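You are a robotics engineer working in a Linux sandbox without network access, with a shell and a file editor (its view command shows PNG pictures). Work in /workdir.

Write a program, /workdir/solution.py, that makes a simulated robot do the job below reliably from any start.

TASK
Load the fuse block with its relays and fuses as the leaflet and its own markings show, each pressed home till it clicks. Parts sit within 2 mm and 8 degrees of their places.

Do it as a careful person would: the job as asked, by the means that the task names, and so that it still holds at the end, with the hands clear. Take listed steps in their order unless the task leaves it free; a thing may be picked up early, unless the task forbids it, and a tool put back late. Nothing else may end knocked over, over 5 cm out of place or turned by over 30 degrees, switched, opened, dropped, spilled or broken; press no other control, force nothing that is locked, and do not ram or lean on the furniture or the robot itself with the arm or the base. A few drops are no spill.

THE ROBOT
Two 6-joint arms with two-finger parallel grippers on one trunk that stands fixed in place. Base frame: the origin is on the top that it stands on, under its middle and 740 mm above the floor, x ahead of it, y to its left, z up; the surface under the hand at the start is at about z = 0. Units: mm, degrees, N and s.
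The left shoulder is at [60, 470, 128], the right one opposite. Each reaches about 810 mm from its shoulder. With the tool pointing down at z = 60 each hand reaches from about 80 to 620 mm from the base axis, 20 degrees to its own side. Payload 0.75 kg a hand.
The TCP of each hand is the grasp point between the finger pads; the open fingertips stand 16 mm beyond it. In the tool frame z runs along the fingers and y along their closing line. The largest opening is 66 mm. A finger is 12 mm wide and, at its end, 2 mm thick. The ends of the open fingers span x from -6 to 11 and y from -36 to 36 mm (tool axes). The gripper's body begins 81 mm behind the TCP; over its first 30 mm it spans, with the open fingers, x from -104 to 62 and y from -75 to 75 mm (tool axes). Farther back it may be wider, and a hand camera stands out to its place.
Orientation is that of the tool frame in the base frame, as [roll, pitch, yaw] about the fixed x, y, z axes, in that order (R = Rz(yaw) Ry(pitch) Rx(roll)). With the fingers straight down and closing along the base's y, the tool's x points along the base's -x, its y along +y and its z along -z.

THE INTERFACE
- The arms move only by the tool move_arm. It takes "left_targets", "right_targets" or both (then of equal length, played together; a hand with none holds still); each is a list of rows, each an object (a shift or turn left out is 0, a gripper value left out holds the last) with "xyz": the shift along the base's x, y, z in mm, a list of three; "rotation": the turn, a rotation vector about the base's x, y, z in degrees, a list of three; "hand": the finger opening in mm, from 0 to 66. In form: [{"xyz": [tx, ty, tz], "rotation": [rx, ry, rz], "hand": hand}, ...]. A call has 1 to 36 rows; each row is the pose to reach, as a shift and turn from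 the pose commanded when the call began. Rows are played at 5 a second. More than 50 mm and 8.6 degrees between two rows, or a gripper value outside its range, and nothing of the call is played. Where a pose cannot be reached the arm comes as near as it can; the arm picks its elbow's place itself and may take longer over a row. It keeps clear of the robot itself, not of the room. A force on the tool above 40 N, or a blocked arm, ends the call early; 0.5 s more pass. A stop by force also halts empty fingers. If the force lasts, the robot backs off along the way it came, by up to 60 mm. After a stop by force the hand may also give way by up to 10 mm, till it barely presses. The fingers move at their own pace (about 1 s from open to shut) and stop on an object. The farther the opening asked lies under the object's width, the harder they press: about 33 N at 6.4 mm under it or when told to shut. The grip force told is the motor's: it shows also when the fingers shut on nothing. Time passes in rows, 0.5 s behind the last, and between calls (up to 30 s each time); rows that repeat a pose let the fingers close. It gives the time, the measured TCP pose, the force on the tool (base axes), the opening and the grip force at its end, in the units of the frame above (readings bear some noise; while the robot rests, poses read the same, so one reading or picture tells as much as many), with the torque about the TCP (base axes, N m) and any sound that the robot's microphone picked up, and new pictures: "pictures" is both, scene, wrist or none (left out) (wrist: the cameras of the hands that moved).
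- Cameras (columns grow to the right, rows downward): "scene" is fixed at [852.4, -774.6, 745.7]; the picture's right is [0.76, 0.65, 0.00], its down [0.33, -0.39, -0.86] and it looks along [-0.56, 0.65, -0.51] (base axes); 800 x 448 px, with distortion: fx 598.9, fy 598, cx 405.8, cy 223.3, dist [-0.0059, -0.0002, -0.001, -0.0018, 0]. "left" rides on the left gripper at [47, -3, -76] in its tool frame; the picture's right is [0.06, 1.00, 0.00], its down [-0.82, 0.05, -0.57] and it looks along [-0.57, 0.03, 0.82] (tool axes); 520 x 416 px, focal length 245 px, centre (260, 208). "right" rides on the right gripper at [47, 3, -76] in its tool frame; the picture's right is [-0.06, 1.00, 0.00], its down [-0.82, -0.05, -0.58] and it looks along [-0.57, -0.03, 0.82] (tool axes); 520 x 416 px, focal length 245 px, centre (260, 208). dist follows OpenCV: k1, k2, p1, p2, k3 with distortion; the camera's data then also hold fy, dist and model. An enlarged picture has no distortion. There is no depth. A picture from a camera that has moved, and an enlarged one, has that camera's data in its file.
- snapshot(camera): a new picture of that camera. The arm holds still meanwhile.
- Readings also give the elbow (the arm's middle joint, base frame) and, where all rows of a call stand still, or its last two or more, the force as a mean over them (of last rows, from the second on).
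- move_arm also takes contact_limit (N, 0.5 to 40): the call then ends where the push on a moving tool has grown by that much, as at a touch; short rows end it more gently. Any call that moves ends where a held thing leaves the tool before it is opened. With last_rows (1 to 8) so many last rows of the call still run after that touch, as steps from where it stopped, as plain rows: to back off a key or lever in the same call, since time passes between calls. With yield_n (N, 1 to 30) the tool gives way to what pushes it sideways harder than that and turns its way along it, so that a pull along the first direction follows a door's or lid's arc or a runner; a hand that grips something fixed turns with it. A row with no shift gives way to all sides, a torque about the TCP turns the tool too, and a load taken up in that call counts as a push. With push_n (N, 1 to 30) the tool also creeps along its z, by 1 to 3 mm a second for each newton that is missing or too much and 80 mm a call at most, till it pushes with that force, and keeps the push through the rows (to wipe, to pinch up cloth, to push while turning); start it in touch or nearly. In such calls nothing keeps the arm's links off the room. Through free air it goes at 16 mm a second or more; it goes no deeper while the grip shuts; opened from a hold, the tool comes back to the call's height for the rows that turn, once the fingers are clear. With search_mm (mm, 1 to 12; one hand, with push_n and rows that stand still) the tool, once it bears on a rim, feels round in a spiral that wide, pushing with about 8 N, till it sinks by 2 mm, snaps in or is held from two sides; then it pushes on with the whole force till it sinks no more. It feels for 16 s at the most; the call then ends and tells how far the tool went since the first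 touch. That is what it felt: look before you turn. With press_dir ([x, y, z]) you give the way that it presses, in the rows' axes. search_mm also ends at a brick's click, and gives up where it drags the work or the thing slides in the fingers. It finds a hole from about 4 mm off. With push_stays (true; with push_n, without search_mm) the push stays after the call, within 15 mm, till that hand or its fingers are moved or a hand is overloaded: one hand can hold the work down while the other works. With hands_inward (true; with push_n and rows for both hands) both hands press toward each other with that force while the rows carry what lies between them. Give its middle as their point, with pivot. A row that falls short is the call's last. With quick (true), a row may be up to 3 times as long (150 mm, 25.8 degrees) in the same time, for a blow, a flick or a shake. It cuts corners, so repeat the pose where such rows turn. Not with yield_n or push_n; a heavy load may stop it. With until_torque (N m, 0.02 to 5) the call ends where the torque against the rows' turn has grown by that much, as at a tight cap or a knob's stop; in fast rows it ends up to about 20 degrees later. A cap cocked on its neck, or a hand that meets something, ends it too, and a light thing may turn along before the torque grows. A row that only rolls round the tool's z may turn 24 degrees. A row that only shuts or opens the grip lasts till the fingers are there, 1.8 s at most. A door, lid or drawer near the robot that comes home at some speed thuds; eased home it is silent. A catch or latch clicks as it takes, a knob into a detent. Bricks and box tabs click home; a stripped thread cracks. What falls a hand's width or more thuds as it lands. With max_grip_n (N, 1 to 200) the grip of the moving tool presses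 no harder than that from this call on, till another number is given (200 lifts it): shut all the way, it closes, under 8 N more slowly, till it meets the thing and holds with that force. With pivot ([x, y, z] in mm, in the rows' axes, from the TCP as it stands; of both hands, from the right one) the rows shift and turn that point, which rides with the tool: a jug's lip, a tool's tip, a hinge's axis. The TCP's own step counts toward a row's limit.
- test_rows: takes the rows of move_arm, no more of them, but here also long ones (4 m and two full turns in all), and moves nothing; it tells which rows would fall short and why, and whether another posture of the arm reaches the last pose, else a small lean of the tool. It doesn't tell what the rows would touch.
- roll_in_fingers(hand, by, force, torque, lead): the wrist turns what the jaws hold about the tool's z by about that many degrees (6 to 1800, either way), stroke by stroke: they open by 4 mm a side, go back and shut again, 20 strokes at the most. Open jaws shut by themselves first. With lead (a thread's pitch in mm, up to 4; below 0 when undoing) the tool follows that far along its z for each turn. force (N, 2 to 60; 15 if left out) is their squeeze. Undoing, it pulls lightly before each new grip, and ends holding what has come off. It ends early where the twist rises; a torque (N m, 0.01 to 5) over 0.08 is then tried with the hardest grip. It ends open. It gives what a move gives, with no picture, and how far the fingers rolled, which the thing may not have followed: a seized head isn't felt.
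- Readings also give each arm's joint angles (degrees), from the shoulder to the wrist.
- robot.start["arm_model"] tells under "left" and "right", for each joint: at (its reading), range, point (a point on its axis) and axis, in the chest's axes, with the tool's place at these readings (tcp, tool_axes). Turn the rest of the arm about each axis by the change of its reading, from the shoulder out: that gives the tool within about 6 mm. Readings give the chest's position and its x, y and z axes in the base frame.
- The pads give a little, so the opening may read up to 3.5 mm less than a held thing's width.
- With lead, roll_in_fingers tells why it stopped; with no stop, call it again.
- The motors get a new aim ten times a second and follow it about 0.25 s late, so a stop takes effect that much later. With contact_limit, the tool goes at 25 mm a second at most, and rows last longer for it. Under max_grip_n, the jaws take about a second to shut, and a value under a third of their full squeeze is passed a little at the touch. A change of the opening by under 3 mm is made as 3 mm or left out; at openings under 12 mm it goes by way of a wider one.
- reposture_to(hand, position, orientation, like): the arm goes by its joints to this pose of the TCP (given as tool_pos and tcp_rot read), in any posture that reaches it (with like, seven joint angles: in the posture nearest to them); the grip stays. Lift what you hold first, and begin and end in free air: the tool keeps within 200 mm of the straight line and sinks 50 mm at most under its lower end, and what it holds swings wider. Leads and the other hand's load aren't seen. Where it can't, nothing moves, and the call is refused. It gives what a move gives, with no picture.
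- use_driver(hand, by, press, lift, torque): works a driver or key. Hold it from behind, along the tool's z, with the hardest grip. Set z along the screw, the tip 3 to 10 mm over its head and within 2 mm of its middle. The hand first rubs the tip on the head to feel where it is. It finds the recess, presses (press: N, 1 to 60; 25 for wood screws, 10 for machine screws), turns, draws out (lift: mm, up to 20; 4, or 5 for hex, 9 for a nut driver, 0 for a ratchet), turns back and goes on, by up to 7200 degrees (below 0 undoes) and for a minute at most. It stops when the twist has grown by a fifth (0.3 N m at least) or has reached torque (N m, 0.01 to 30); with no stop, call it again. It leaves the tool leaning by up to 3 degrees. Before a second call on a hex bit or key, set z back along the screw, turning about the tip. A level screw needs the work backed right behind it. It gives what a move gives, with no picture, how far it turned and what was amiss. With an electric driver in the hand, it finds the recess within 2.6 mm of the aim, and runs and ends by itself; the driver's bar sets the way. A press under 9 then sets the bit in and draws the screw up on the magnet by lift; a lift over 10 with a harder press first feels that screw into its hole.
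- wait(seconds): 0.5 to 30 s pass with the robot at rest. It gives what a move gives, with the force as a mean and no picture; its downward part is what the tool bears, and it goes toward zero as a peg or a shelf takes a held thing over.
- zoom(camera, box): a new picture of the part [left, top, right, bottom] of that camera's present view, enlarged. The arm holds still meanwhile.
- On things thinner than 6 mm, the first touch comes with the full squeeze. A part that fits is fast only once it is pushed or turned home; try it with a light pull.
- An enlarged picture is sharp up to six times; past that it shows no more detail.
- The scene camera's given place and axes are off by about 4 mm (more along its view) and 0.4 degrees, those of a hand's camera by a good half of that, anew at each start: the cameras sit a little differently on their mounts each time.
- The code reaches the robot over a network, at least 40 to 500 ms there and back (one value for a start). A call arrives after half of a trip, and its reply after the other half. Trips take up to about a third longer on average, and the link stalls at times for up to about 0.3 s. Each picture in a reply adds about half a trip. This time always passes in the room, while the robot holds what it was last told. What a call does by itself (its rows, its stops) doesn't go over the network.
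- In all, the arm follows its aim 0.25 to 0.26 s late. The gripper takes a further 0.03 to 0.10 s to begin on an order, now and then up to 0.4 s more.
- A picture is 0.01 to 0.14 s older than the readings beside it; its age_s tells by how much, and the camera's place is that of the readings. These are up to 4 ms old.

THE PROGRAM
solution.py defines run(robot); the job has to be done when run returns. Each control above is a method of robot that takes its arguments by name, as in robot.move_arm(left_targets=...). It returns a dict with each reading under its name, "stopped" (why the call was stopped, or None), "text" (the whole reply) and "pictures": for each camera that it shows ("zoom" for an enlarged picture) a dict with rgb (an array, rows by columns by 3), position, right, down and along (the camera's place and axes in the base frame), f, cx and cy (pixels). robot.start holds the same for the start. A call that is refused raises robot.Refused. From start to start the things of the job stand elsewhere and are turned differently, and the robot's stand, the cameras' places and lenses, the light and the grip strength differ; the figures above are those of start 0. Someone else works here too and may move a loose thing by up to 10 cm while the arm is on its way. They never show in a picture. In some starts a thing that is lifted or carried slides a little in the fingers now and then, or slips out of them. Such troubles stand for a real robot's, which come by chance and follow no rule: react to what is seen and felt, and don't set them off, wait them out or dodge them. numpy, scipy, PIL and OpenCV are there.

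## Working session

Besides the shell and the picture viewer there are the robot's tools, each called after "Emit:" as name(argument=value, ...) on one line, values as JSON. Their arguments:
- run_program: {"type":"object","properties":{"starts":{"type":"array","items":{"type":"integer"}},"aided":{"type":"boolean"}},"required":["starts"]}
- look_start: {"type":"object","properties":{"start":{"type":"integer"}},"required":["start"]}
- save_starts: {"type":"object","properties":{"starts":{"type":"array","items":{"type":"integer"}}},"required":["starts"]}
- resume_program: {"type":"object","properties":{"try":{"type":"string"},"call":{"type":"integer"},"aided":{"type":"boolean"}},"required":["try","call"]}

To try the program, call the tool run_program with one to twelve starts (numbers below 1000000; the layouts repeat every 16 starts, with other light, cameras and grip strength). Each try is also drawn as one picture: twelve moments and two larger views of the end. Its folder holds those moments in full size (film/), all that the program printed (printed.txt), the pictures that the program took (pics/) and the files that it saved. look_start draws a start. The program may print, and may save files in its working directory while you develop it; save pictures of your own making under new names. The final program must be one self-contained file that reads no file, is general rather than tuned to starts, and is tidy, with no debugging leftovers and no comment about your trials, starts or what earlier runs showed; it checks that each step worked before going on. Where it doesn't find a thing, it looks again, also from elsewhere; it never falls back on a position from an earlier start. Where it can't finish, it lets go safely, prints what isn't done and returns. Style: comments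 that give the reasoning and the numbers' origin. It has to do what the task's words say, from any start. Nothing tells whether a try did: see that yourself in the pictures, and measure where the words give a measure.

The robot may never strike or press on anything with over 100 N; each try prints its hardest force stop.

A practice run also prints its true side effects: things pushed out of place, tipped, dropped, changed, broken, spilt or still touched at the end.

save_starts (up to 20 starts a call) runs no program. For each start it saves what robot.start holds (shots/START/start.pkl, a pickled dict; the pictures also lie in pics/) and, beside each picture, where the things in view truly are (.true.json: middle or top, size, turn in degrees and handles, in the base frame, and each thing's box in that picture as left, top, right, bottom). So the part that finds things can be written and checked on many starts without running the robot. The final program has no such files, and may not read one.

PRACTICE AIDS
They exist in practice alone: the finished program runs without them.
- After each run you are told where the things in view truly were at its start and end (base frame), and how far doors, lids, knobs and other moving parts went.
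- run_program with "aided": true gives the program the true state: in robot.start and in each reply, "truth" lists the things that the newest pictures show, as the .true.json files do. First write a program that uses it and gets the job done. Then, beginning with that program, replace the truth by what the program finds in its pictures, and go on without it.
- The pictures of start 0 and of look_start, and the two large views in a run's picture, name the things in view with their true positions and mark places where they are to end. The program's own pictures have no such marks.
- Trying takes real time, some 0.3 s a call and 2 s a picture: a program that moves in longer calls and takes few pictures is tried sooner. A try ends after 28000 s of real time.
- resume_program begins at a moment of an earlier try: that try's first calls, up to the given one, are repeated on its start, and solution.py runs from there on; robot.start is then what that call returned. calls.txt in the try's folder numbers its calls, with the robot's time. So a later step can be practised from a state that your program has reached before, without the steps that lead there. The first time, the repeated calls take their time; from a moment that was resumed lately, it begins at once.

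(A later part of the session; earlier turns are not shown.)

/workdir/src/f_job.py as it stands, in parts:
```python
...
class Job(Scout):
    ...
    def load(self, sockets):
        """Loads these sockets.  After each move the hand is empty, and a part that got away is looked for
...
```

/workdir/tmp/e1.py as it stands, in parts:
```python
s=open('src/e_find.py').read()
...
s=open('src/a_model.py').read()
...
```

```bash
cd /workdir && cat src/f_job.py src/z_debug.py
```

```text
# ----------------------------------------------------------------------- the job

class Job(Scout):
    """Handles the parts, one at a time."""

    def __init__(self, robot):
        super().__init__(robot)
        self.hold = None  # the held part's pose in the tool's frame, where it is known
        self.jammed = set()  # the sockets whose parts have to come out again

    def plan(self, socket, source):
        for transfer in self.bench.routes(socket, source):
            self.use(transfer.arm)
            transfer = transfer._replace(grip=self.arm.centred(transfer.grip))
            if not any(self.arm.meets_robot(T @ transfer.grip) for T in (source, transfer.goal) if T is not None):
                return transfer
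        self.bench.loose[socket] = source
        raise Trouble('no arm can take it where it lies')

    def pick(self, part, source, transfer):
        """Takes the part up, after checking in close pictures that the fingers are round it."""
        arm, grip, opening, goal = transfer
        self.bench.failed.append((arm, source @ grip))  # until it has worked
        # A lying part may be only 9 mm high, so there the fingertips go on down till they touch.
        bottom, leeway = (0, .25) if standing(source) else (-3, 1.3)
        self.travel(shift(0, 0, 25) @ above(source @ grip, 35), hand=opening)
        arm.move(above(source @ grip, 35), step=15)
        for attempt in range(8):
            if goal is not None and facing(inv(arm.camera()) @ source) > .15:
                seen = self.measure(part, source, 12 if attempt == 0 else 5, 1 if level(source) else 5)
                if seen is None and attempt == 0:
                    raise Trouble('it is not where it was seen')
                source = source if seen is None else settled(seen)
            high = (arm.tool() - source @ grip)[2, 3]
            miss = np.r_[(arm.tool() - above(source @ grip, high))[:2, 3], high]
            log('  grip miss', miss)  #D
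            if abs(miss).max() < 1.8 + leeway * attempt and abs(miss[:2] @ arm.tool()[:2, 1]) < 1.5 + .2 * attempt:
                break
            # The fingertips pass the top only when they are well in line.
            height = bottom if np.hypot(*miss[:2]) < (2.5 if high > 12 else 5) and high < 28 else 24
            arm.move(above(source @ grip, height), step=6, contact_limit=20)
            if arm.halted and (arm.tool() - source @ grip)[2, 3] > 4:
                raise Trouble('something is in the way of the fingers')
        else:
            if goal is not None:
                raise Trouble('the fingers could not be brought round it')
        self.hold = None if goal is None else inv(arm.tool()) @ source
        gently = not (standing(source) and level(source))  # out of its pocket, a finger may shut against a wall
        arm.fingers(0, 14 if gently else 200)
        for _ in range(3):
            if gently and arm.gap > abs(grip[:3, 1]) @ part.kind.size + 3:  # a fingertip has caught on a pocket's edge
                arm.move(shift(0, 0, 2) @ arm.tool(), step=1)
        if not (self.gripped(part.kind) if goal is not None and standing(goal) else arm.holds()):
            arm.fingers(opening)
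            raise Trouble('the fingers did not close on it')
        self.bench.failed.pop()
        if not arm.off_centre and not gently:
            self.measure_held(part)
        arm.move(shift(0, 0, 20) @ arm.tool(), step=8)
        if gently:
            arm.fingers(0)
        if not arm.holds():
            raise Trouble('it did not come up with the hand')

    def gripped(self, kind):
        return abs(self.arm.gap + 1 - abs(self.hold[1, :2]) @ kind.size[:2]) < 3  # the pads give by about 1 mm

    def measure_held(self, part):
        """Brings the hold up to date, and tells whether it could.  The pads leave a part
        free only to slide between them and to turn about their closing line."""
        arm = self.arm
        if not self.gripped(part.kind):
            self.hold = None
            raise Trouble('it slipped in the fingers')
        view = arm.look(apply(arm.tool(), self.hold[:3, 3]), 24)
        square = aligned(self.hold, 1)
        closing = abs(square[1, :3]) > .5
        spread = np.r_[np.where(closing, 3, 6), np.where(closing, 8, .4)]
        for swings, drops, reach in (((0,), (0,), 5), (range(-48, 49, 6), (0, 12), 12)):
            guesses = [inv(arm.mount) @ shift(0, 0, 8) @ turn('y', swing) @ shift(0, 0, -8) @ square @ shift(0, 0, -drop)
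                       for swing in swings for drop in drops]
            matches = match_face(view, [T for T in guesses if facing(T) > .05], part, reach, reach / 2)
            seen, share = read_face(view, matches, part, spread)
            if share > .85:
                break
        d = to_twist(inv(self.hold) @ arm.mount @ seen)  #D
        log('  held', round(share, 2), d[:3], np.degrees(d[3:]), 'SLID' * bool(abs(d[[0, 2]]).max() > 2 or abs(d[4]) > .05))  #D
        keep(kind='held', part=name(part), view=view, hold=self.hold, new=arm.mount @ seen, mount=arm.mount, share=share)  #D
        if share > GOOD_FACE:
            self.hold = arm.mount @ seen
            arm.off_centre.append(np.clip(self.hold[1, 3], -6, 6))
        return share > GOOD_FACE

    def check_hold(self, part):
        """As measure_held, which may fail only where the camera grazes the part's top."""
        if not self.measure_held(part) and facing(inv(self.arm.mount) @ self.hold) > .3:
            self.hold = None
            raise Trouble('its top no longer shows between the fingers')

    def tips(self, kind, goal):
        """Where the held part's lower end is, from where it is to be."""
        end = (0, 0, -kind.size[2])
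        return apply(self.arm.tool() @ self.hold, end) - apply(goal, end)

    def align(self, part, expected, seen=None):
        """Brings the part's lower end 4 mm over an opening, whose chamfer catches 1 mm to each side.
        Unless the opening itself has been seen, the hand takes its bearings from the deck."""
        entry = expected if seen is None else seen
        for attempt in range(8):
            if seen is None:
                self.see_block()
            self.check_hold(part)
            if self.bench.room(expected @ inv(self.hold), BODY, 5) < 8:  # it has yet to sink so far
                raise Trouble('it slid so far that the hand has no room')
            miss = self.tips(part.kind, entry)
            log('  hover', miss, np.degrees(to_twist(self.arm.tool() @ self.hold)[3:]))  #D
            if np.hypot(*miss[:2]) < .8 + .15 * attempt and miss[2] < 7:
                return
            height = 4 if miss[2] < 25 and np.hypot(*miss[:2]) < 5 else 18
            self.arm.move(shift(0, 0, height) @ entry @ inv(self.hold), step=8)
        if np.linalg.norm(self.tips(part.kind, entry) - (0, 0, 4)) > 4:
            raise Trouble('it could not be brought over the opening')

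    def release(self, opening):
        """The aim stays put while the fingers open: 5 N are enough to draw a fuse out again."""
        self.arm.fingers(opening)
        self.arm.move(shift(0, 0, 22) @ self.arm.tool(), step=8)

    # ---- into the socket

    def insert(self, socket):
        """Starts the held part in its socket and pushes."""
        arm, part, kind = self.arm, socket.part, socket.part.kind
        entry = at_height(seat(socket), kind.mouth + kind.size[2])
        self.travel(entry @ inv(self.hold))
        self.robot.clicked = False
        for _ in range(4):
            self.align(part, entry)
            arm.push_down(kind.push, search_mm=3)
            if self.robot.clicked or self.press_held(part, entry):
                return
            arm.move(shift(0, 0, 6 - self.tips(kind, entry)[2]) @ arm.tool(), step=8)
        raise Trouble('its blades did not find the slots')

    def press_held(self, part, entry):
        """Presses the held part home if its blades are in the slots, and tells whether they are.
        The push has slid them 1.5 mm to the slots' far end, and a part that leans by 4 degrees does
        not click.  So they are eased back to the middle, and the hand presses from straight over them."""
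        arm, depth = self.arm, self.tips(part.kind, entry)[2]
        arm.move(shift(0, 0, depth + 2) @ entry @ inv(self.hold), step=3)
        for _ in range(3):
            self.see_block()
            self.measure_held(part)
            tips = self.tips(part.kind, entry)
            log('  no click, tips', depth, tips, np.degrees(to_twist(self.arm.tool() @ self.hold)[3:]))  #D
            if tips[2] > -1.5 or np.hypot(*tips[:2]) > 3:
                return False
            arm.press(shift(*tips[:2], min(tips[2], depth)) @ entry @ inv(self.hold))
            if self.robot.clicked:
                break
        return True

    def press_top(self, socket):
        """Presses a started part home with the shut fingertips, which cannot jam it sideways."""
        arm = self.arm
        R = arm.tool()[:3, :3]
        edge = np.clip(23 * R[2, 0], -4, 4)  # brings their lower edge near its middle
        top = arm.centred(seat(socket) @ pose(R) @ shift(edge, 0, -TIP))
        arm.move(shift(0, 0, 30) @ top)
        arm.fingers(0)
        for height in (14, 9):
            arm.move(shift(0, 0, height) @ top, step=8)
            self.see_block()
        arm.move(top, step=3)
        arm.press(top)
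        arm.move(shift(0, 0, 22) @ arm.tool(), step=8)
        arm.fingers(socket.part.kind.size[1] + 15)

    def make_sure(self, socket):
        """From just above a part in its socket: presses it until it has clicked and is seen to be down."""
        for presses_left in (2, 1, 0):
            self.see_block()
            seen = self.measure(socket.part, shift(0, 0, 2) @ seat(socket), 8, slant=2)
            if seen is None or not in_socket(socket, seen):
                raise Trouble('it does not stand in its socket')
            proud = (seen - seat(socket))[2, 3]
            log('  result', name(socket.part), 'clicked', self.robot.clicked, 'proud', proud)  #D
            # Before the click it stands 3 mm proud, and the camera tells that within 1.3 mm.
            if proud < 2.3 and self.robot.clicked:
                return
            if presses_left:
                self.robot.clicked = False
                self.press_top(socket)
        self.jammed.add(socket)
        raise Trouble('it would not click home')

    # ---- anywhere else, to take it afresh

    def stand(self, part, pocket):
        """Stands the held part in an empty pocket; gives its pose there."""
        arm, kind = self.arm, part.kind
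        # From just over the other parts, the pocket is brought 30 degrees up the picture, past the held part.
        over = at_height(pocket, CUBE.stored + 8 + kind.size[2]) @ inv(self.hold)
        camera, mouth = over @ arm.mount, np.r_[pocket[:2, 3], TRAY_TOP]
        ray, way = (camera @ turn('x', 30))[:3, 2], mouth - camera[:3, 3]
        aside = shift(*(way - ray * way[2] / ray[2])) @ over
        self.travel(aside)
        arm.move(aside, step=15)
        view = arm.look(mouth, 44)
        keep(kind='pocket', part=name(part), view=view, camera=arm.camera(), pocket=pocket)  #D
        entry = at_height(find_pocket(view, inv(arm.camera()), kind, pocket), TRAY_TOP + kind.size[2])
        arm.move(at_height(entry @ inv(self.hold), over[2, 3]), step=15)
        self.align(part, at_height(pocket, entry[2, 3]), entry)
        for _ in range(2):  # the blades go in first, then the body
            arm.push_down(9, search_mm=5)
            tips = self.tips(kind, entry)
            log('  stood', tips)  #D
            if tips[2] < kind.stored - entry[2, 3] + 2:
                break
        if tips[2] > (kind.stored - entry[2, 3]) / 2 or np.hypot(*tips[:2]) > 12:
            self.bench.forget(pocket)
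            raise Trouble('it did not go into the pocket')
        placed = arm.tool() @ self.hold
        self.release(arm.gap + 10)
        return at_height(aligned(placed, 2), kind.stored)

    def lay_down(self, T):
        """Lowers the held part from 12 mm over the tool pose T till it touches, and lets it go."""
        self.travel(T)
        self.arm.move(shift(0, 0, 12) @ T, step=10)
        self.arm.push_down(3, rows=10)
        self.release(min(self.arm.gap + 16, 66))

    def tumble(self):
        """Lays down a part whose lettering is hidden, with the hand far over, so that it falls on a side."""
        arm = self.arm
        for spot in self.bench.bare_spots(arm.shoulder(), 380):  # there the arm can look from all sides
            for yaw in (0, 45, -45, 90, -90):
                T = shift(*spot[:2], 26) @ turn('z', yaw) @ arm.down(50)
                if self.bench.allows(arm, T) and not arm.meets_robot(T):
                    return self.lay_down(T)
        raise Trouble('there is no room to lay it down')

    def put_down(self, socket, goal):
        """Frees the hand: at the goal, or without one in a pocket or on the bench."""
        arm, part = self.arm, socket.part
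        if goal is None and self.hold is not None:
            goal = next((P for P in self.bench.empty_pockets(part.kind)
                         if lean(P @ inv(self.hold)) < 56 and self.bench.allows(arm, P @ inv(self.hold))), None)
        if goal is None:
            self.tumble()
        elif standing(goal):
            self.bench.loose[socket] = self.stand(part, goal)
        else:
            self.lay_down(goal @ inv(self.hold))
            self.bench.loose[socket] = goal

    # ---- all of it

    def advance(self, socket, source):
        """Takes the part one move toward its seat.  Most need only one."""
        part, self.robot.clicked = socket.part, False
        transfer = self.plan(socket, source)
        log('==', name(part), transfer.arm.side, 'lean', lean(source @ transfer.grip), 'goal', None if transfer.goal is None else to_twist(transfer.goal))  #D
        if in_socket(socket, source) and socket not in self.jammed:
            self.travel(source @ transfer.grip, hand=transfer.opening)
            self.arm.move(shift(0, 0, 22) @ source @ transfer.grip, step=10)
        else:
            self.pick(part, source, transfer)
            self.jammed.discard(socket)
            if transfer.goal is None or not in_socket(socket, transfer.goal):
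                return self.put_down(socket, transfer.goal)
            self.insert(socket)
            self.release(part.kind.size[1] + 15)
        self.make_sure(socket)
        self.bench.done.add(socket)

    def attempt(self, socket, step, *arguments):
        """Takes a step, and tells whether it worked out."""
        try:
            step(socket, *arguments)
            return True
        except (Trouble, self.robot.Refused) as trouble:
            print(f'{name(socket.part)}: {trouble}')
            log('TROUBLE', trouble); self.robot.snapshot(camera='scene'); self.arm.look()  #D
            return False

    def load(self, sockets):
        """Loads these sockets.  After each move the hand is empty, and a part that got away is looked for
        at once, so that the hands can keep clear of it.  A lying part takes up to three moves."""
        bench, patience = self.bench, dict.fromkeys(sockets, 9)
        while waiting := [s for s in sockets if s not in bench.done and patience[s] > 0]:
            socket, hint = bench.next_of(waiting, self.arm), None
            if socket in bench.loose:
                patience[socket] -= 1 if self.attempt(socket, self.advance, bench.loose.pop(socket)) else 2
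                for _ in range(3):
                    if self.arm.holds() and not self.attempt(socket, self.put_down, None):
                        self.hold = None  # so that it goes on the bench
                if self.arm.holds():
                    raise Trouble('the hand could not be freed')
                hint = self.arm.tool()[:3, 3]
            if socket not in bench.done and socket not in bench.loose and not self.attempt(socket, self.search, hint):
                patience[socket] = 0

    def run(self):
        for arm in (*self.arms, None):  # out of the scene camera's view
            self.use(arm)
        block = self.find_block()
        keep(kind='block', block=block)  #D
        for arm in self.arms:
            arm.block = block
        for arm in sorted(self.arms, key=lambda arm: -arm.shoulder()[0]):
            self.calibrate(arm)
        for tray in TRAYS[::-1]:
            self.survey(tray)
        for kind in STEPS:
            self.load([s for s in SOCKETS if s.part.kind == kind])
        # With the trays empty, a part that fell among others may lie free.  So what is left is looked
        # for afresh, and now the hand may go as near to the robot's foot as the robot lets it.
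        self.bench.loose.clear()
        self.bench.spare = 0
        self.load(SOCKETS)

    def let_go(self):
        """Lowers a part that is still held till it rests on whatever is under it, 80 mm to a call."""
        if self.arm is not None and self.arm.holds():
            for _ in range(int(self.arm.tool()[2, 3] / 80) + 1):
                self.arm.push_down(3, rows=25)
            self.release(min(self.arm.gap + 10, 66))

    def withdraw(self):
        self.use(None)


def run(robot):
    robot = Recorder(robot)  #D
    job = Job(Listening(robot))
    for stage in (job.run, job.let_go, job.withdraw):
        try:
            stage()
        except (Trouble, robot.Refused) as trouble:
            print(trouble)
        finally:  #D
            robot.save()  #D
    for socket in SOCKETS:
        if socket not in job.bench.done:
            print(f'Not done: the {name(socket.part)} is not home in its socket.')


import pickle, time, sys
np.set_printoptions(precision=2, suppress=True, linewidth=200)
LOG = []; LINES = []
def log(*a):
    LINES.append(f'{Recorder.calls:4d} ' + ' '.join(str(round(float(x), 2)) if isinstance(x, (float, np.floating)) else str(x) for x in a))
def keep(**k):
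    if 'view' in k:
        v = k.pop('view'); k['pic'] = dict(jpg=cv2.imencode('.png', getattr(v, 'raw', v.rgb))[1], f=v.f, cx=v.centre[0], cy=v.centre[1])
    k['call'] = Recorder.calls; LOG.append(k)
def remark(arm, reply):
    note = [l for l in reply['text'].split('\n') if not l.startswith(('left_', 'right_', 'chest', 't:', 'stopped', 'stops so far')) and 'joints allow' not in l]
    if note or reply['stopped']: log('  !', (reply['stopped'] or '').replace('; the commanded pose is now the measured one', ' [reset]'), note, arm.force, arm.gap)
class Recorder:
    calls = 0
    def __init__(s, r): s.r = r; s.start = r.start; s.Refused = r.Refused; s.t0 = time.time(); LOG.append(dict(kind='start', r=r.start))
    def __getattr__(s, n):
        def call(**k):
            r = getattr(s.r, n)(**k); Recorder.calls += 1
            LOG.append(dict(kind=n, args=k, call=Recorder.calls, r={a: b for a, b in r.items() if a != 'pictures'})); return r
        return call
    def save(s):
        open('log.txt', 'w').write('\n'.join(LINES) + '\n'); pickle.dump(LOG, open('log.pkl', 'wb'))
```

```bash
cd /workdir && cat src/a_model.py
```

```text
"""Load the fuse block: cube relays, micro relays, maxi fuses, cartridge fuses.

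The arms read their pose several millimetres and degrees wrong, so all that
matters is measured in the hand's own camera: the block by the lettering on its
deck, a part by the lettering on its top.

Lengths are in mm.  Poses are 4x4 matrices in the block's frame: the origin is
on the bench under the block's middle, u runs along the lettering, v up the
lettering and z up.  A part's frame lies in the middle of its top face.
"""
from collections import namedtuple
from functools import lru_cache
from itertools import chain

import cv2
import numpy as np
from scipy.linalg import block_diag
from scipy.spatial.transform import Rotation as Rot

# ------------------------------------------------------------------ the product
# The sizes in this section were measured on the block and its parts.

# size: along u, v and z, blades included.  body: its height without them.  stored, seated:
# the height of the top in a tray and when home.  mouth: the height of the socket's opening.
# push: the newtons with which it is started there; a relay's long blades jam under more.
Kind = namedtuple('Kind', 'name size body stored seated mouth push')
CUBE = Kind('cube relay', (28, 28, 37), 26, 40.2, 73.3, 46, 11)
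MICRO = Kind('micro relay', (23, 15.5, 37), 26, 40.2, 73.3, 46, 11)
MAXI = Kind('maxi fuse', (29, 9, 33), 21, 36.1, 69.3, 46, 20)
CARTRIDGE = Kind('cartridge fuse', (14, 12, 27), 27, 37.1, 61.3, 42, 20)
STEPS = (CUBE, MICRO, MAXI, CARTRIDGE)  # the leaflet's steps 2 to 5

# ink: 1 for light lettering, -1 for dark.  scale: the lettering's size along u
# and v against the same word on the deck.  lift: how far up v it is centred.
Part = namedtuple('Part', 'kind text colour ink scale lift')
PARTS = (
    Part(CUBE, 'FAN', 'black', 1, (1.061, 1.070), 3.5),
    Part(CUBE, 'PUMP', 'grey', -1, (.829, .815), 3.5),
    Part(CUBE, 'MAIN', 'blue', 1, (.831, .837), 3.5),
    Part(CUBE, 'START', 'brown', 1, (.825, .835), 3.5),
    Part(MICRO, 'HORN', 'white', -1, (.666, .649), .3),
    Part(MICRO, 'FOG', 'green', 1, (.792, .786), .3),
    Part(MICRO, 'WIPE', 'black', 1, (.665, .667), .3),
    Part(MAXI, '20', 'yellow', -1, (.826, .825), 0),
    Part(MAXI, '40', 'orange', -1, (.827, .821), 0),
    Part(MAXI, '50', 'red', 1, (.838, .831), 0),
    Part(MAXI, '60', 'blue', 1, (.840, .819), 0),
    Part(CARTRIDGE, '20', 'blue', 1, (.972, .967), 0),
    Part(CARTRIDGE, '30', 'pink', -1, (.961, .960), 0),
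    Part(CARTRIDGE, '40', 'green', 1, (.973, .967), 0),
    Part(CARTRIDGE, '50', 'red', 1, (.973, .964), 0),
    Part(CARTRIDGE, '60', 'yellow', -1, (.978, .955), 0),
)
COLOURS = {  # as the hands' cameras see them in middling light
    'black': (37, 35, 32), 'grey': (88, 82, 78), 'white': (144, 128, 112), 'brown': (72, 47, 33),
    'red': (129, 34, 27), 'orange': (159, 72, 23), 'yellow': (150, 113, 17), 'green': (44, 89, 45),
    'blue': (41, 65, 115), 'pink': (156, 80, 95), 'brass': (130, 98, 28),
}

# Each socket takes the part that bears the word printed beside it on the deck.
Socket = namedtuple('Socket', 'part u v label_v')
DECK = 34.0
SOCKETS = tuple(
    Socket(next(p for p in PARTS if (p.kind, p.text) == (kind, text)), first + pitch * i, v, label_v)
    for kind, words, first, pitch, v, label_v in (
        (CUBE, 'FAN PUMP MAIN START', -93, 62, 50, 27.1),
        (MICRO, 'HORN FOG WIPE', -96, 48, -1, -17.65),
        (MAXI, '50 40', 50, 48, -1, -14.4),
        (MAXI, '60 20', 50, 48, -49, -62.4),
        (CARTRIDGE, '30 40 20 50 60 30', -104, 24, -49, -63.87))
    for i, text in enumerate(words.split()))
LABELS = tuple((s.part.text, s.u, s.label_v) for s in SOCKETS)

TRAYS, TRAY_TOP = ((-250, -5), (250, -5)), 18.5  # bolted down off the block's two ends
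FIXTURES = (  # boxes that the hands keep out of: u, v, half length, half width, top
    (0, -4, 156, 85, 7), *((u, v, 7, 7, 14) for u in (-143, 143) for v in (-76, 68)),  # the block's plate and bolts
    (0, 0, 128, 78, DECK), (105, 95, 55, 20, 26), (-137, 15, 10, 6, 28),  # its body, cable and stud
    *((s.u, s.v, s.part.kind.size[0] / 2 + 3, s.part.kind.size[1] / 2 + 3, s.part.kind.mouth) for s in SOCKETS),
    *((u, v, *box) for u, v in TRAYS for box in ((53, 100, TRAY_TOP), (68, 9, 5))),  # the trays and their tabs
)
LEAFLET = 122  # it stands behind the block and its cable, from this v on, and leans back by 1 in 2

# The typeface as strokes (points x,y; capitals are 20 high, strokes 4 wide).
GLYPHS = {
    'A': '1.5,1.5 9,19 16.5,1.5; 5,6.5 13,6.5',
    'E': '14,18 2.5,18 2,2 15,2; 2,10 13.5,10',
    'F': '2,1.5 2,18 12.5,18; 2,9 12.5,9',
    'G': '16.5,15.5 13,18 8,18 3.5,16 2,10.5 3.5,4 7.5,1.5 13,2 17.5,3.5 17.5,9 12,9',
    'H': '2.5,1.5 2.5,18; 14.5,1.5 14.5,18; 1.5,10 15.5,10',
    'I': '2,1.5 2,18',
    'M': '1.5,1.5 3,18.5 10,2 17,18.5 18.5,1.5',
    'N': '2,1.5 2.5,18.5 15,1 15,18',
    'O': '8.5,18 4,16 2,10 4,3.5 9.5,1.5 16,3.5 18,10 16,16 11,18 8.5,18',
    'P': '2,1.5 2,18 10.5,18 14,16 14,11.5 11,9 1.5,8.5',
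    'R': '2,1.5 2,18 11,18 14.5,16 15,12 11.5,9 2,9; 10,9 15,1.5',
    'S': '14.5,16 11,18 6,18 3,16 3.5,11.5 15,8 15.5,4 13,1.5 6,0.5 2,3.5',
    'T': '2,18 15,18; 8.5,18 8.5,1.5',
    'U': '2,18 2,5 4.5,2.5 9,1.5 13,2.5 15,5.5 15,18',
    'W': '2.5,18 7.5,1 13.5,18.5 19.5,1 24.5,18',
    '0': '5,18 3,16 2,8.5 3.5,3 7,1.5 10.5,3 12,9 11,16 9,18 5,18',
    '2': '2.5,16 5.5,18 9.5,18 11.5,15.5 11,12 3,4.5 1.5,2 12.5,2',
    '3': '2,16 6,18.5 11,17 11.5,13 6.5,10 12,7.5 11.5,2.5 5,1.5 1.5,4.5',
    '4': '11.5,1.5 11,18.5 1.5,6 14.5,5.5',
    '5': '11,18 3,18 2.5,10 8.5,11.5 12.5,9 11.5,3 6,1.5 2,4',
    '6': '11,17 6.5,18.5 3.5,16.5 2,10 3.5,3 8,1.5 12,3.5 12,9.5 8.5,11.5 2.5,10',
}
# A word on the deck: its height, and where each letter begins, from its middle.
WORDS = {
    'FAN': (7.40, (-9.99, -4.27, 3.62)),
    'PUMP': (6.58, (-12.92, -6.77, .01, 7.79)),
    'MAIN': (7.43, (-12.94, -4.35, 3.51, 6.33)),
    'START': (5.70, (-13.34, -7.97, -3.20, 2.91, 8.42)),
    'HORN': (6.72, (-13.15, -6.77, .75, 7.26)),
    'FOG': (7.50, (-10.67, -4.70, 3.45)),
    'WIPE': (7.54, (-13.71, -2.89, -.06, 6.87)),
    '40': (7.48, (-6.02, .15)),
    **{text: (7.48, (-5.62, .15)) for text in ('20', '30', '50', '60')},
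}


class Trouble(Exception):
    """A step did not work out; the text says which."""


def name(part):
    return f'{part.colour} {part.kind.name} {part.text}'


def dull(part):
    """Whether it is one of the relays that are as white, grey or black as the trays and the block."""
    return np.ptp(COLOURS[part.colour]) < 35


# ------------------------------------------------------------------------ poses

def pose(rotation=np.eye(3), position=(0, 0, 0)):
    T = np.eye(4)
    T[:3, :3], T[:3, 3] = rotation, position
    return T


def shift(*position):
    return pose(position=position)


def turn(axis, degrees):
    return pose(Rot.from_euler(axis, degrees, degrees=True).as_matrix())


def inv(T):
    return pose(T[:3, :3].T, -T[:3, :3].T @ T[:3, 3])


def apply(T, points):
    return np.asarray(points, float) @ T[:3, :3].T + T[:3, 3]


def from_twist(x):
    """The pose for a shift x[:3] and a rotation vector x[3:] (radians)."""
    return pose(cv2.Rodrigues(np.array(x[3:], float))[0], x[:3])


def to_twist(T):
    return np.r_[T[:3, 3], Rot.from_matrix(T[:3, :3]).as_rotvec()]


def difference(B, A):
    """The shift and the rotation vector that lead from A to B."""
    return np.r_[B[:3, 3] - A[:3, 3], to_twist(B @ inv(A))[3:]]


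def between(A, B, mm, degrees):
    """Poses on the straight way from A to B, at most so far apart; B is the last."""
    way, spin = difference(B, A).reshape(2, 3)
    n = int(max(np.linalg.norm(way) / mm, np.degrees(np.linalg.norm(spin)) / degrees)) + 1
    return [pose(cv2.Rodrigues(spin * i / n)[0] @ A[:3, :3], A[:3, 3] + way * i / n) for i in range(1, n + 1)]


def angle(A, B):
    """The turn from one pose to the other, in degrees."""
    return np.degrees(np.arccos(np.clip((np.trace(A[:3, :3].T @ B[:3, :3]) - 1) / 2, -1, 1)))


def apart(a, b):
    """The level distance between points."""
    return np.linalg.norm(np.asarray(a)[..., :2] - np.asarray(b)[..., :2], axis=-1)


def at_height(T, z):
    return shift(0, 0, z - T[2, 3]) @ T


def aligned(T, row):
    """T, turned the least so that one of its axes lies along the frame's axis of that number."""
    nearest = np.argmax(abs(T[row, :3]))
    spin = Rot.align_vectors([np.eye(3)[row] * np.sign(T[row, nearest])], [T[:3, nearest]])[0]
    return pose(spin.as_matrix() @ T[:3, :3], T[:3, 3])


def level(T):
    return angle(T, aligned(T, 2)) < 7


def settled(T):
    """A part's measured pose, made level unless it clearly leans."""
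    return aligned(T, 2) if level(T) else T


def standing(T):
    return T[2, 2] > .9


def seat(socket):
    return shift(socket.u, socket.v, socket.part.kind.seated)


def in_socket(socket, T):
    """Whether a part with this pose has been started in the socket, the right way round."""
    kind, miss = socket.part.kind, (T - seat(socket))[:3, 3]
    return np.hypot(*miss[:2]) < 4 and angle(T, seat(socket)) < 15 and T[2, 3] < kind.mouth + kind.size[2]


def corners(kind, T, margin=0):
    u, v = np.array(kind.size[:2]) / 2 + margin
    return apply(T, [(a, b, c) for a in (-u, u) for b in (-v, v) for c in (margin, -kind.body)])


def middle_of(kind, T):
    return apply(T, (0, 0, -kind.body / 2))


def twin(T, eye):
    """The other pose in which a part's top looks the same from there: tipped the opposite way."""
    sight = (T[:3, 3] - eye) / np.linalg.norm(T[:3, 3] - eye)
    return pose((np.eye(3) - 2 * np.outer(sight, sight)) @ T[:3, :3] * [1, 1, -1], T[:3, 3])


def above(T, height):
    """A tool pose, raised within the plane that lies midway between the fingers."""
    up = np.eye(3)[2] - T[2, 1] * T[:3, 1]
    return shift(*height * up / up[2]) @ T


ON_ITS_SIDES = (turn('x', 90), turn('x', -90), turn('y', 90), turn('y', -90))
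```

```bash
cd /workdir && ls shots | head -30 && python - <<'E'
import json,glob,numpy as np
for d in sorted(glob.glob('shots/*'),key=lambda s:int(s.split('/')[1]))[:20]:
    f=glob.glob(d+'/pics/*scene*.true.json')
    if not f: continue
    t=json.load(open(f[0]))
    th=t['things'] if isinstance(t,dict) and 'things' in t else t
    if d.endswith('/0'): print(str(t)[:1500])
E
ls runs | tail -12; grep -h "passed its limit" runs/045*/*/log.txt runs/045*/log.txt 2>/dev/null | head -5
```

```text
0
1
10
11
12
13
14
15
2
3
4
5
6
7
8
9
{'time_s': 0.0, 'things': [{'name': 'black cube relay', 'centre': [127.0, -294.0, 22.0], 'size': [28.0, 28.0, 37.0], 'yaw': 89.0, 'tilt': 0, 'foot_top_z': [3.0, 40.0], 'box': [262, 320, 285, 345]}, {'name': 'grey cube relay', 'centre': [77.0, -292.0, 22.0], 'size': [28.0, 28.0, 37.0], 'yaw': 89.0, 'tilt': 0, 'foot_top_z': [3.0, 40.0], 'box': [245, 309, 268, 333]}, {'name': 'blue cube relay', 'centre': [128.0, -240.0, 22.0], 'size': [28.0, 28.0, 37.0], 'yaw': 89.0, 'tilt': 0, 'foot_top_z': [3.0, 40.0], 'box': [286, 307, 308, 329]}, {'name': 'brown cube relay', 'centre': [78.0, -238.0, 22.0], 'size': [28.0, 28.0, 37.0], 'yaw': 89.0, 'tilt': 0, 'foot_top_z': [3.0, 40.0], 'box': [269, 296, 290, 318]}, {'name': 'white micro relay', 'centre': [178.0, -241.0, 22.0], 'size': [23.0, 16.0, 37.0], 'yaw': 89.0, 'tilt': 0, 'foot_top_z': [3.0, 40.0], 'box': [307, 320, 322, 340]}, {'name': 'green micro relay', 'centre': [227.0, -296.0, 22.0], 'size': [23.0, 16.0, 37.0], 'yaw': 89.0, 'tilt': 0, 'foot_top_z': [3.0, 40.0], 'box': [301, 347, 317, 368]}, {'name': 'black micro relay', 'centre': [177.0, -295.0, 22.0], 'size': [23.0, 16.0, 37.0], 'yaw': 89.0, 'tilt': 0, 'foot_top_z': [3.0, 40.0], 'box': [283, 335, 299, 355]}, {'name': 'red maxi fuse', 'centre': [124.0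, 207.0, 20.0], 'size': [29.0, 9.0, 33.0], 'yaw': 89.0, 'tilt': 0, 'foot_top_z': [3.0, 36.0], 'box': [435, 219, 446, 232]}, {'name': 'orange maxi fuse', 'centre': [84.0, 208.0, 20.0], 'size': [29.0, 9.0, 33.0], 'yaw': 89.0, 'tilt': 0, 
043_start6
044_start11
044_start24
044_start29
044_start3
044_start6
045_start10
045_start14
045_start24
045_start31
045_start44
045_start5
 592   ! stopped in row 1 (right hand): the force on the tool passed its limit at 40 N (the readings are from after the stop) [reset] ['the right tool went since the first touch: [0.7, -0.4, -3.0]'] [ 0.61 -3.07  6.3 ] 27.6
 974   ! stopped in row 11 (right hand): the force on the tool passed its limit at 55 N (the readings are from after the stop) [reset] [] [ 1.33 -1.66  1.8 ] 27.8
 976   ! stopped in row 5 (right hand): the force on the tool passed its limit at 59 N (the readings are from after the stop) [reset] [] [ 1.04 -3.65 -1.6 ] 27.8
 979   ! stopped in row 6 (right hand): the force on the tool passed its limit at 48 N (the readings are from after the stop) [reset] [] [ 1.61 -2.17  0.1 ] 27.8
 982   ! stopped in row 8 (right hand): the force on the tool passed its limit at 47 N (the readings are from after the stop) [reset] [] [ 0.36 -1.02 -0.8 ] 27.8
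```

```bash
cd /workdir && python - <<'E'
import json,glob,numpy as np
for d in sorted(glob.glob('shots/*'),key=lambda s:int(s.split('/')[1]))[:20]:
    f=glob.glob(d+'/pics/*scene*.true.json')
    if not f: continue
    t=json.load(open(f[0]))
    th=t['things']
    names=[x['name'] for x in th if 'relay' not in x['name'] and 'fuse' not in x['name'].replace('fuse block','')]
    if d.endswith('/0'): print(names, t.keys())
    blk=[x for x in th if 'block' in x['name']]
    lf=[x for x in th if 'leaflet' in x['name'] or 'stand' in x['name']]
    print(d, [(x['name'],x['centre'],x['size'],x['yaw']) for x in blk+lf])
E
grep -n "" runs/045_start44/log.txt | awk -F: '$1>0' | sed -n '/ 9[0-9][0-9] /p' | head -70
```

```text
[] dict_keys(['time_s', 'things'])
shots/0 []
shots/1 []
shots/2 []
shots/3 []
shots/4 []
shots/5 []
shots/6 []
shots/7 []
shots/8 []
shots/9 []
shots/10 []
shots/11 []
shots/12 []
shots/13 []
shots/14 []
shots/15 []
476: 908   spot 0.79 [457.37 179.81  10.  ]
477: 910   outline 0.94 [456.64 181.23   4.5 ] [71.57 65.59 65.59]
478: 912   read at [456.64 181.23   4.5 ] 0.22 [452.1 195.8  19.9] [ -4.21 -20.97 -55.68]
479: 914   read at [456.64 181.23   4.5 ] 0 [594.22 181.76 179.11] [ 104.09 -110.91  -34.57]
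480: 916   read at [456.64 181.23   4.5 ] 0.19 [462.63 170.7    1.27] [62.85 33.99 28.63]
481: 918   read at [456.64 181.23   4.5 ] 0.55 [449.67 181.01   0.73] [-70.69 -67.    67.44]
482: 919 == red maxi fuse 50 right lean 20.0 goal None
483: 923   grip miss [-0.96 -1.14 34.51]
484: 924   grip miss [-0.88 -0.1  23.65]
485: 925   grip miss [ 0.17 -0.52 -1.07]
486: 936 SEARCH red maxi fuse 50 [463.68 179.41  52.66]
487: 945   spot 0.83 [442.25 180.83  10.  ]
488: 947   outline 0.88 [441.87 182.5    4.5 ] [69.28 69.28 69.28]
489: 949   read at [441.87 182.5    4.5 ] 0.24 [430.97 190.24   8.47] [ -5.59 -21.97 -49.42]
490: 951   read at [441.87 182.5    4.5 ] 0 [578.77 181.3  179.46] [ 104.05 -110.84  -35.22]
491: 953   read at [441.87 182.5    4.5 ] 0 [508.64  63.84 179.12] [  37.83 -159.73  -50.76]
492: 955   read at [441.87 182.5    4.5 ] 0.97 [435.05 182.22  -0.43] [ 68.94 -69.11 -70.28]
493: 957   read at [441.87 182.5    4.5 ] 0.97 [434.52 178.8    0.92] [ 68.81 -68.95 -70.38]
494: 957   FOUND [-0.55  3.7 ] [431.37 182.6    4.5 ] [ 69.01 -69.7  -69.7 ]
495: 959 == red maxi fuse 50 right lean 40.0 goal [222.67  34.33  36.1    0.     0.     0.  ]
496: 962   part 0.96 [435.13 179.27   4.55] [ 68.99 -69.19 -70.08]
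497: 962   grip miss [-4.6   2.63 35.05]
498: 964   part 0.95 [435.26 179.32   4.59] [ 69.01 -69.22 -70.05]
499: 964   grip miss [-0.44 -0.23 24.05]
500: 965   move miss [-0.27  0.85  5.63] [-0.19  0.77  0.1   0.14 -0.66  0.59] [0 1 1 0 0 1]
501: 966   part 0.94 [435.11 179.55   4.63] [ 68.9  -69.22 -70.1 ]
502: 966   grip miss [-0.12  0.61  2.6 ]
503: 974   ! stopped in row 11 (right hand): the force on the tool passed its limit at 55 N (the readings are from after the stop) [reset] [] [ 1.33 -1.66  1.8 ] 27.8
504: 975   move miss [-2.57  6.84 92.58] [ 0.26  6.88 10.08 -2.44 -8.63 -6.31] [1 1 1 0 0 0]
505: 976   ! stopped in row 5 (right hand): the force on the tool passed its limit at 59 N (the readings are from after the stop) [reset] [] [ 1.04 -3.65 -1.6 ] 27.8
506: 977   move miss [ -1.05   7.9  129.38] [  0.37  11.56  10.93  -2.09 -11.36  -7.06] [1 1 1 0 0 0]
507: 978   pocket 0.91 [ 0.82 -2.4 ]
508: 979   ! stopped in row 6 (right hand): the force on the tool passed its limit at 48 N (the readings are from after the stop) [reset] [] [ 1.61 -2.17  0.1 ] 27.8
509: 980   move miss [  7.26  92.33 123.57] [  6.15   3.6   26.95   2.88 -16.21  -5.12] [1 1 1 1 0 0]
510: 981   held 0.95 [-0.7   0.18  0.6 ] [-0.71  0.49 -0.29] 
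511: 981   hover [  3.91 101.1  151.17] [13.17  3.13 -3.75]
512: 982   ! stopped in row 8 (right hand): the force on the tool passed its limit at 47 N (the readings are from after the stop) [reset] [] [ 0.36 -1.02 -0.8 ] 27.8
513: 983   move miss [  9.82  81.38 133.08] [  6.45   9.48  21.71   2.52 -13.13  -4.96] [1 1 1 1 0 0]
514: 984   held 0.95 [ 0.01 -0.   -0.01] [-0.38  0.03 -0.03] 
515: 984   hover [  6.05  92.29 148.16] [16.57  4.46 -5.04]
516: 985   ! stopped in row 6 (right hand): the force on the tool passed its limit at 46 N (the readings are from after the stop) [reset] [] [ 0.79 -0.33  0.9 ] 27.8
517: 986   move miss [ 11.49  81.79 129.58] [  6.83  10.76  19.82   2.71 -10.56  -4.64] [1 1 1 1 0 0]
518: 987   held 0.95 [ 0.   -0.03 -0.06] [ 0.   -0.01 -0.02] 
519: 987   hover [  7.29  94.21 144.59] [18.79  4.94 -6.  ]
520: 988   ! stopped in row 6 (right hand): the force on the tool passed its limit at 49 N (the readings are from after the stop) [reset] [] [-0.08  0.4   1.1 ] 27.8
521: 989   move miss [ 12.69  83.85 124.94] [ 7.2  11.9  18.01  2.91 -7.63 -3.46] [1 1 1 1 0 0]
522: 990   held 0.95 [-0.    0.03  0.06] [ 0.32 -0.02 -0.03] 
523: 990   hover [  7.8   98.02 140.1 ] [21.32  6.04 -6.34]
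524: 991   ! stopped in row 6 (right hand): the force on the tool passed its limit at 50 N (the readings are from after the stop) [reset] [] [ 0.05 -1.1   1.  ] 27.8
525: 992   move miss [ 13.14  85.58 121.7 ] [ 7.42 13.1  16.42  3.03 -4.92 -2.55] [1 1 1 1 0 0]
526: 993   held 0.95 [ 0.   -0.04 -0.09] [-0.25  0.02  0.06] 
527: 993   hover [  7.53 100.95 136.62] [22.99  7.12 -6.49]
528: 994   ! stopped in row 6 (right hand): the force on the tool passed its limit at 50 N (the readings are from after the stop) [reset] [] [ 1.03 -1.55 -1.4 ] 27.8
529: 995   move miss [ 13.34  87.12 119.2 ] [ 7.56 13.88 15.27  3.15 -2.87 -1.9 ] [1 1 1 1 0 0]
530: 996   held 0.95 [-0.    0.01  0.04] [ 0.01 -0.   -0.04] 
531: 996   hover [  7.33 103.82 134.38] [24.86  7.8  -6.81]
532: 997   ! stopped in row 6 (right hand): the force on the tool passed its limit at 48 N (the readings are from after the stop) [reset] [] [1.12 0.35 0.8 ] 27.8
533: 998   move miss [ 13.7   90.07 116.01] [ 7.8  14.35 14.37  3.24 -0.92 -1.38] [1 1 1 1 0 0]
534: 999   held 0.95 [-0.    0.01  0.02] [ 0.01  0.   -0.01] 
535: 999   hover [  7.34 107.79 131.27] [26.34  8.35 -7.15]
```

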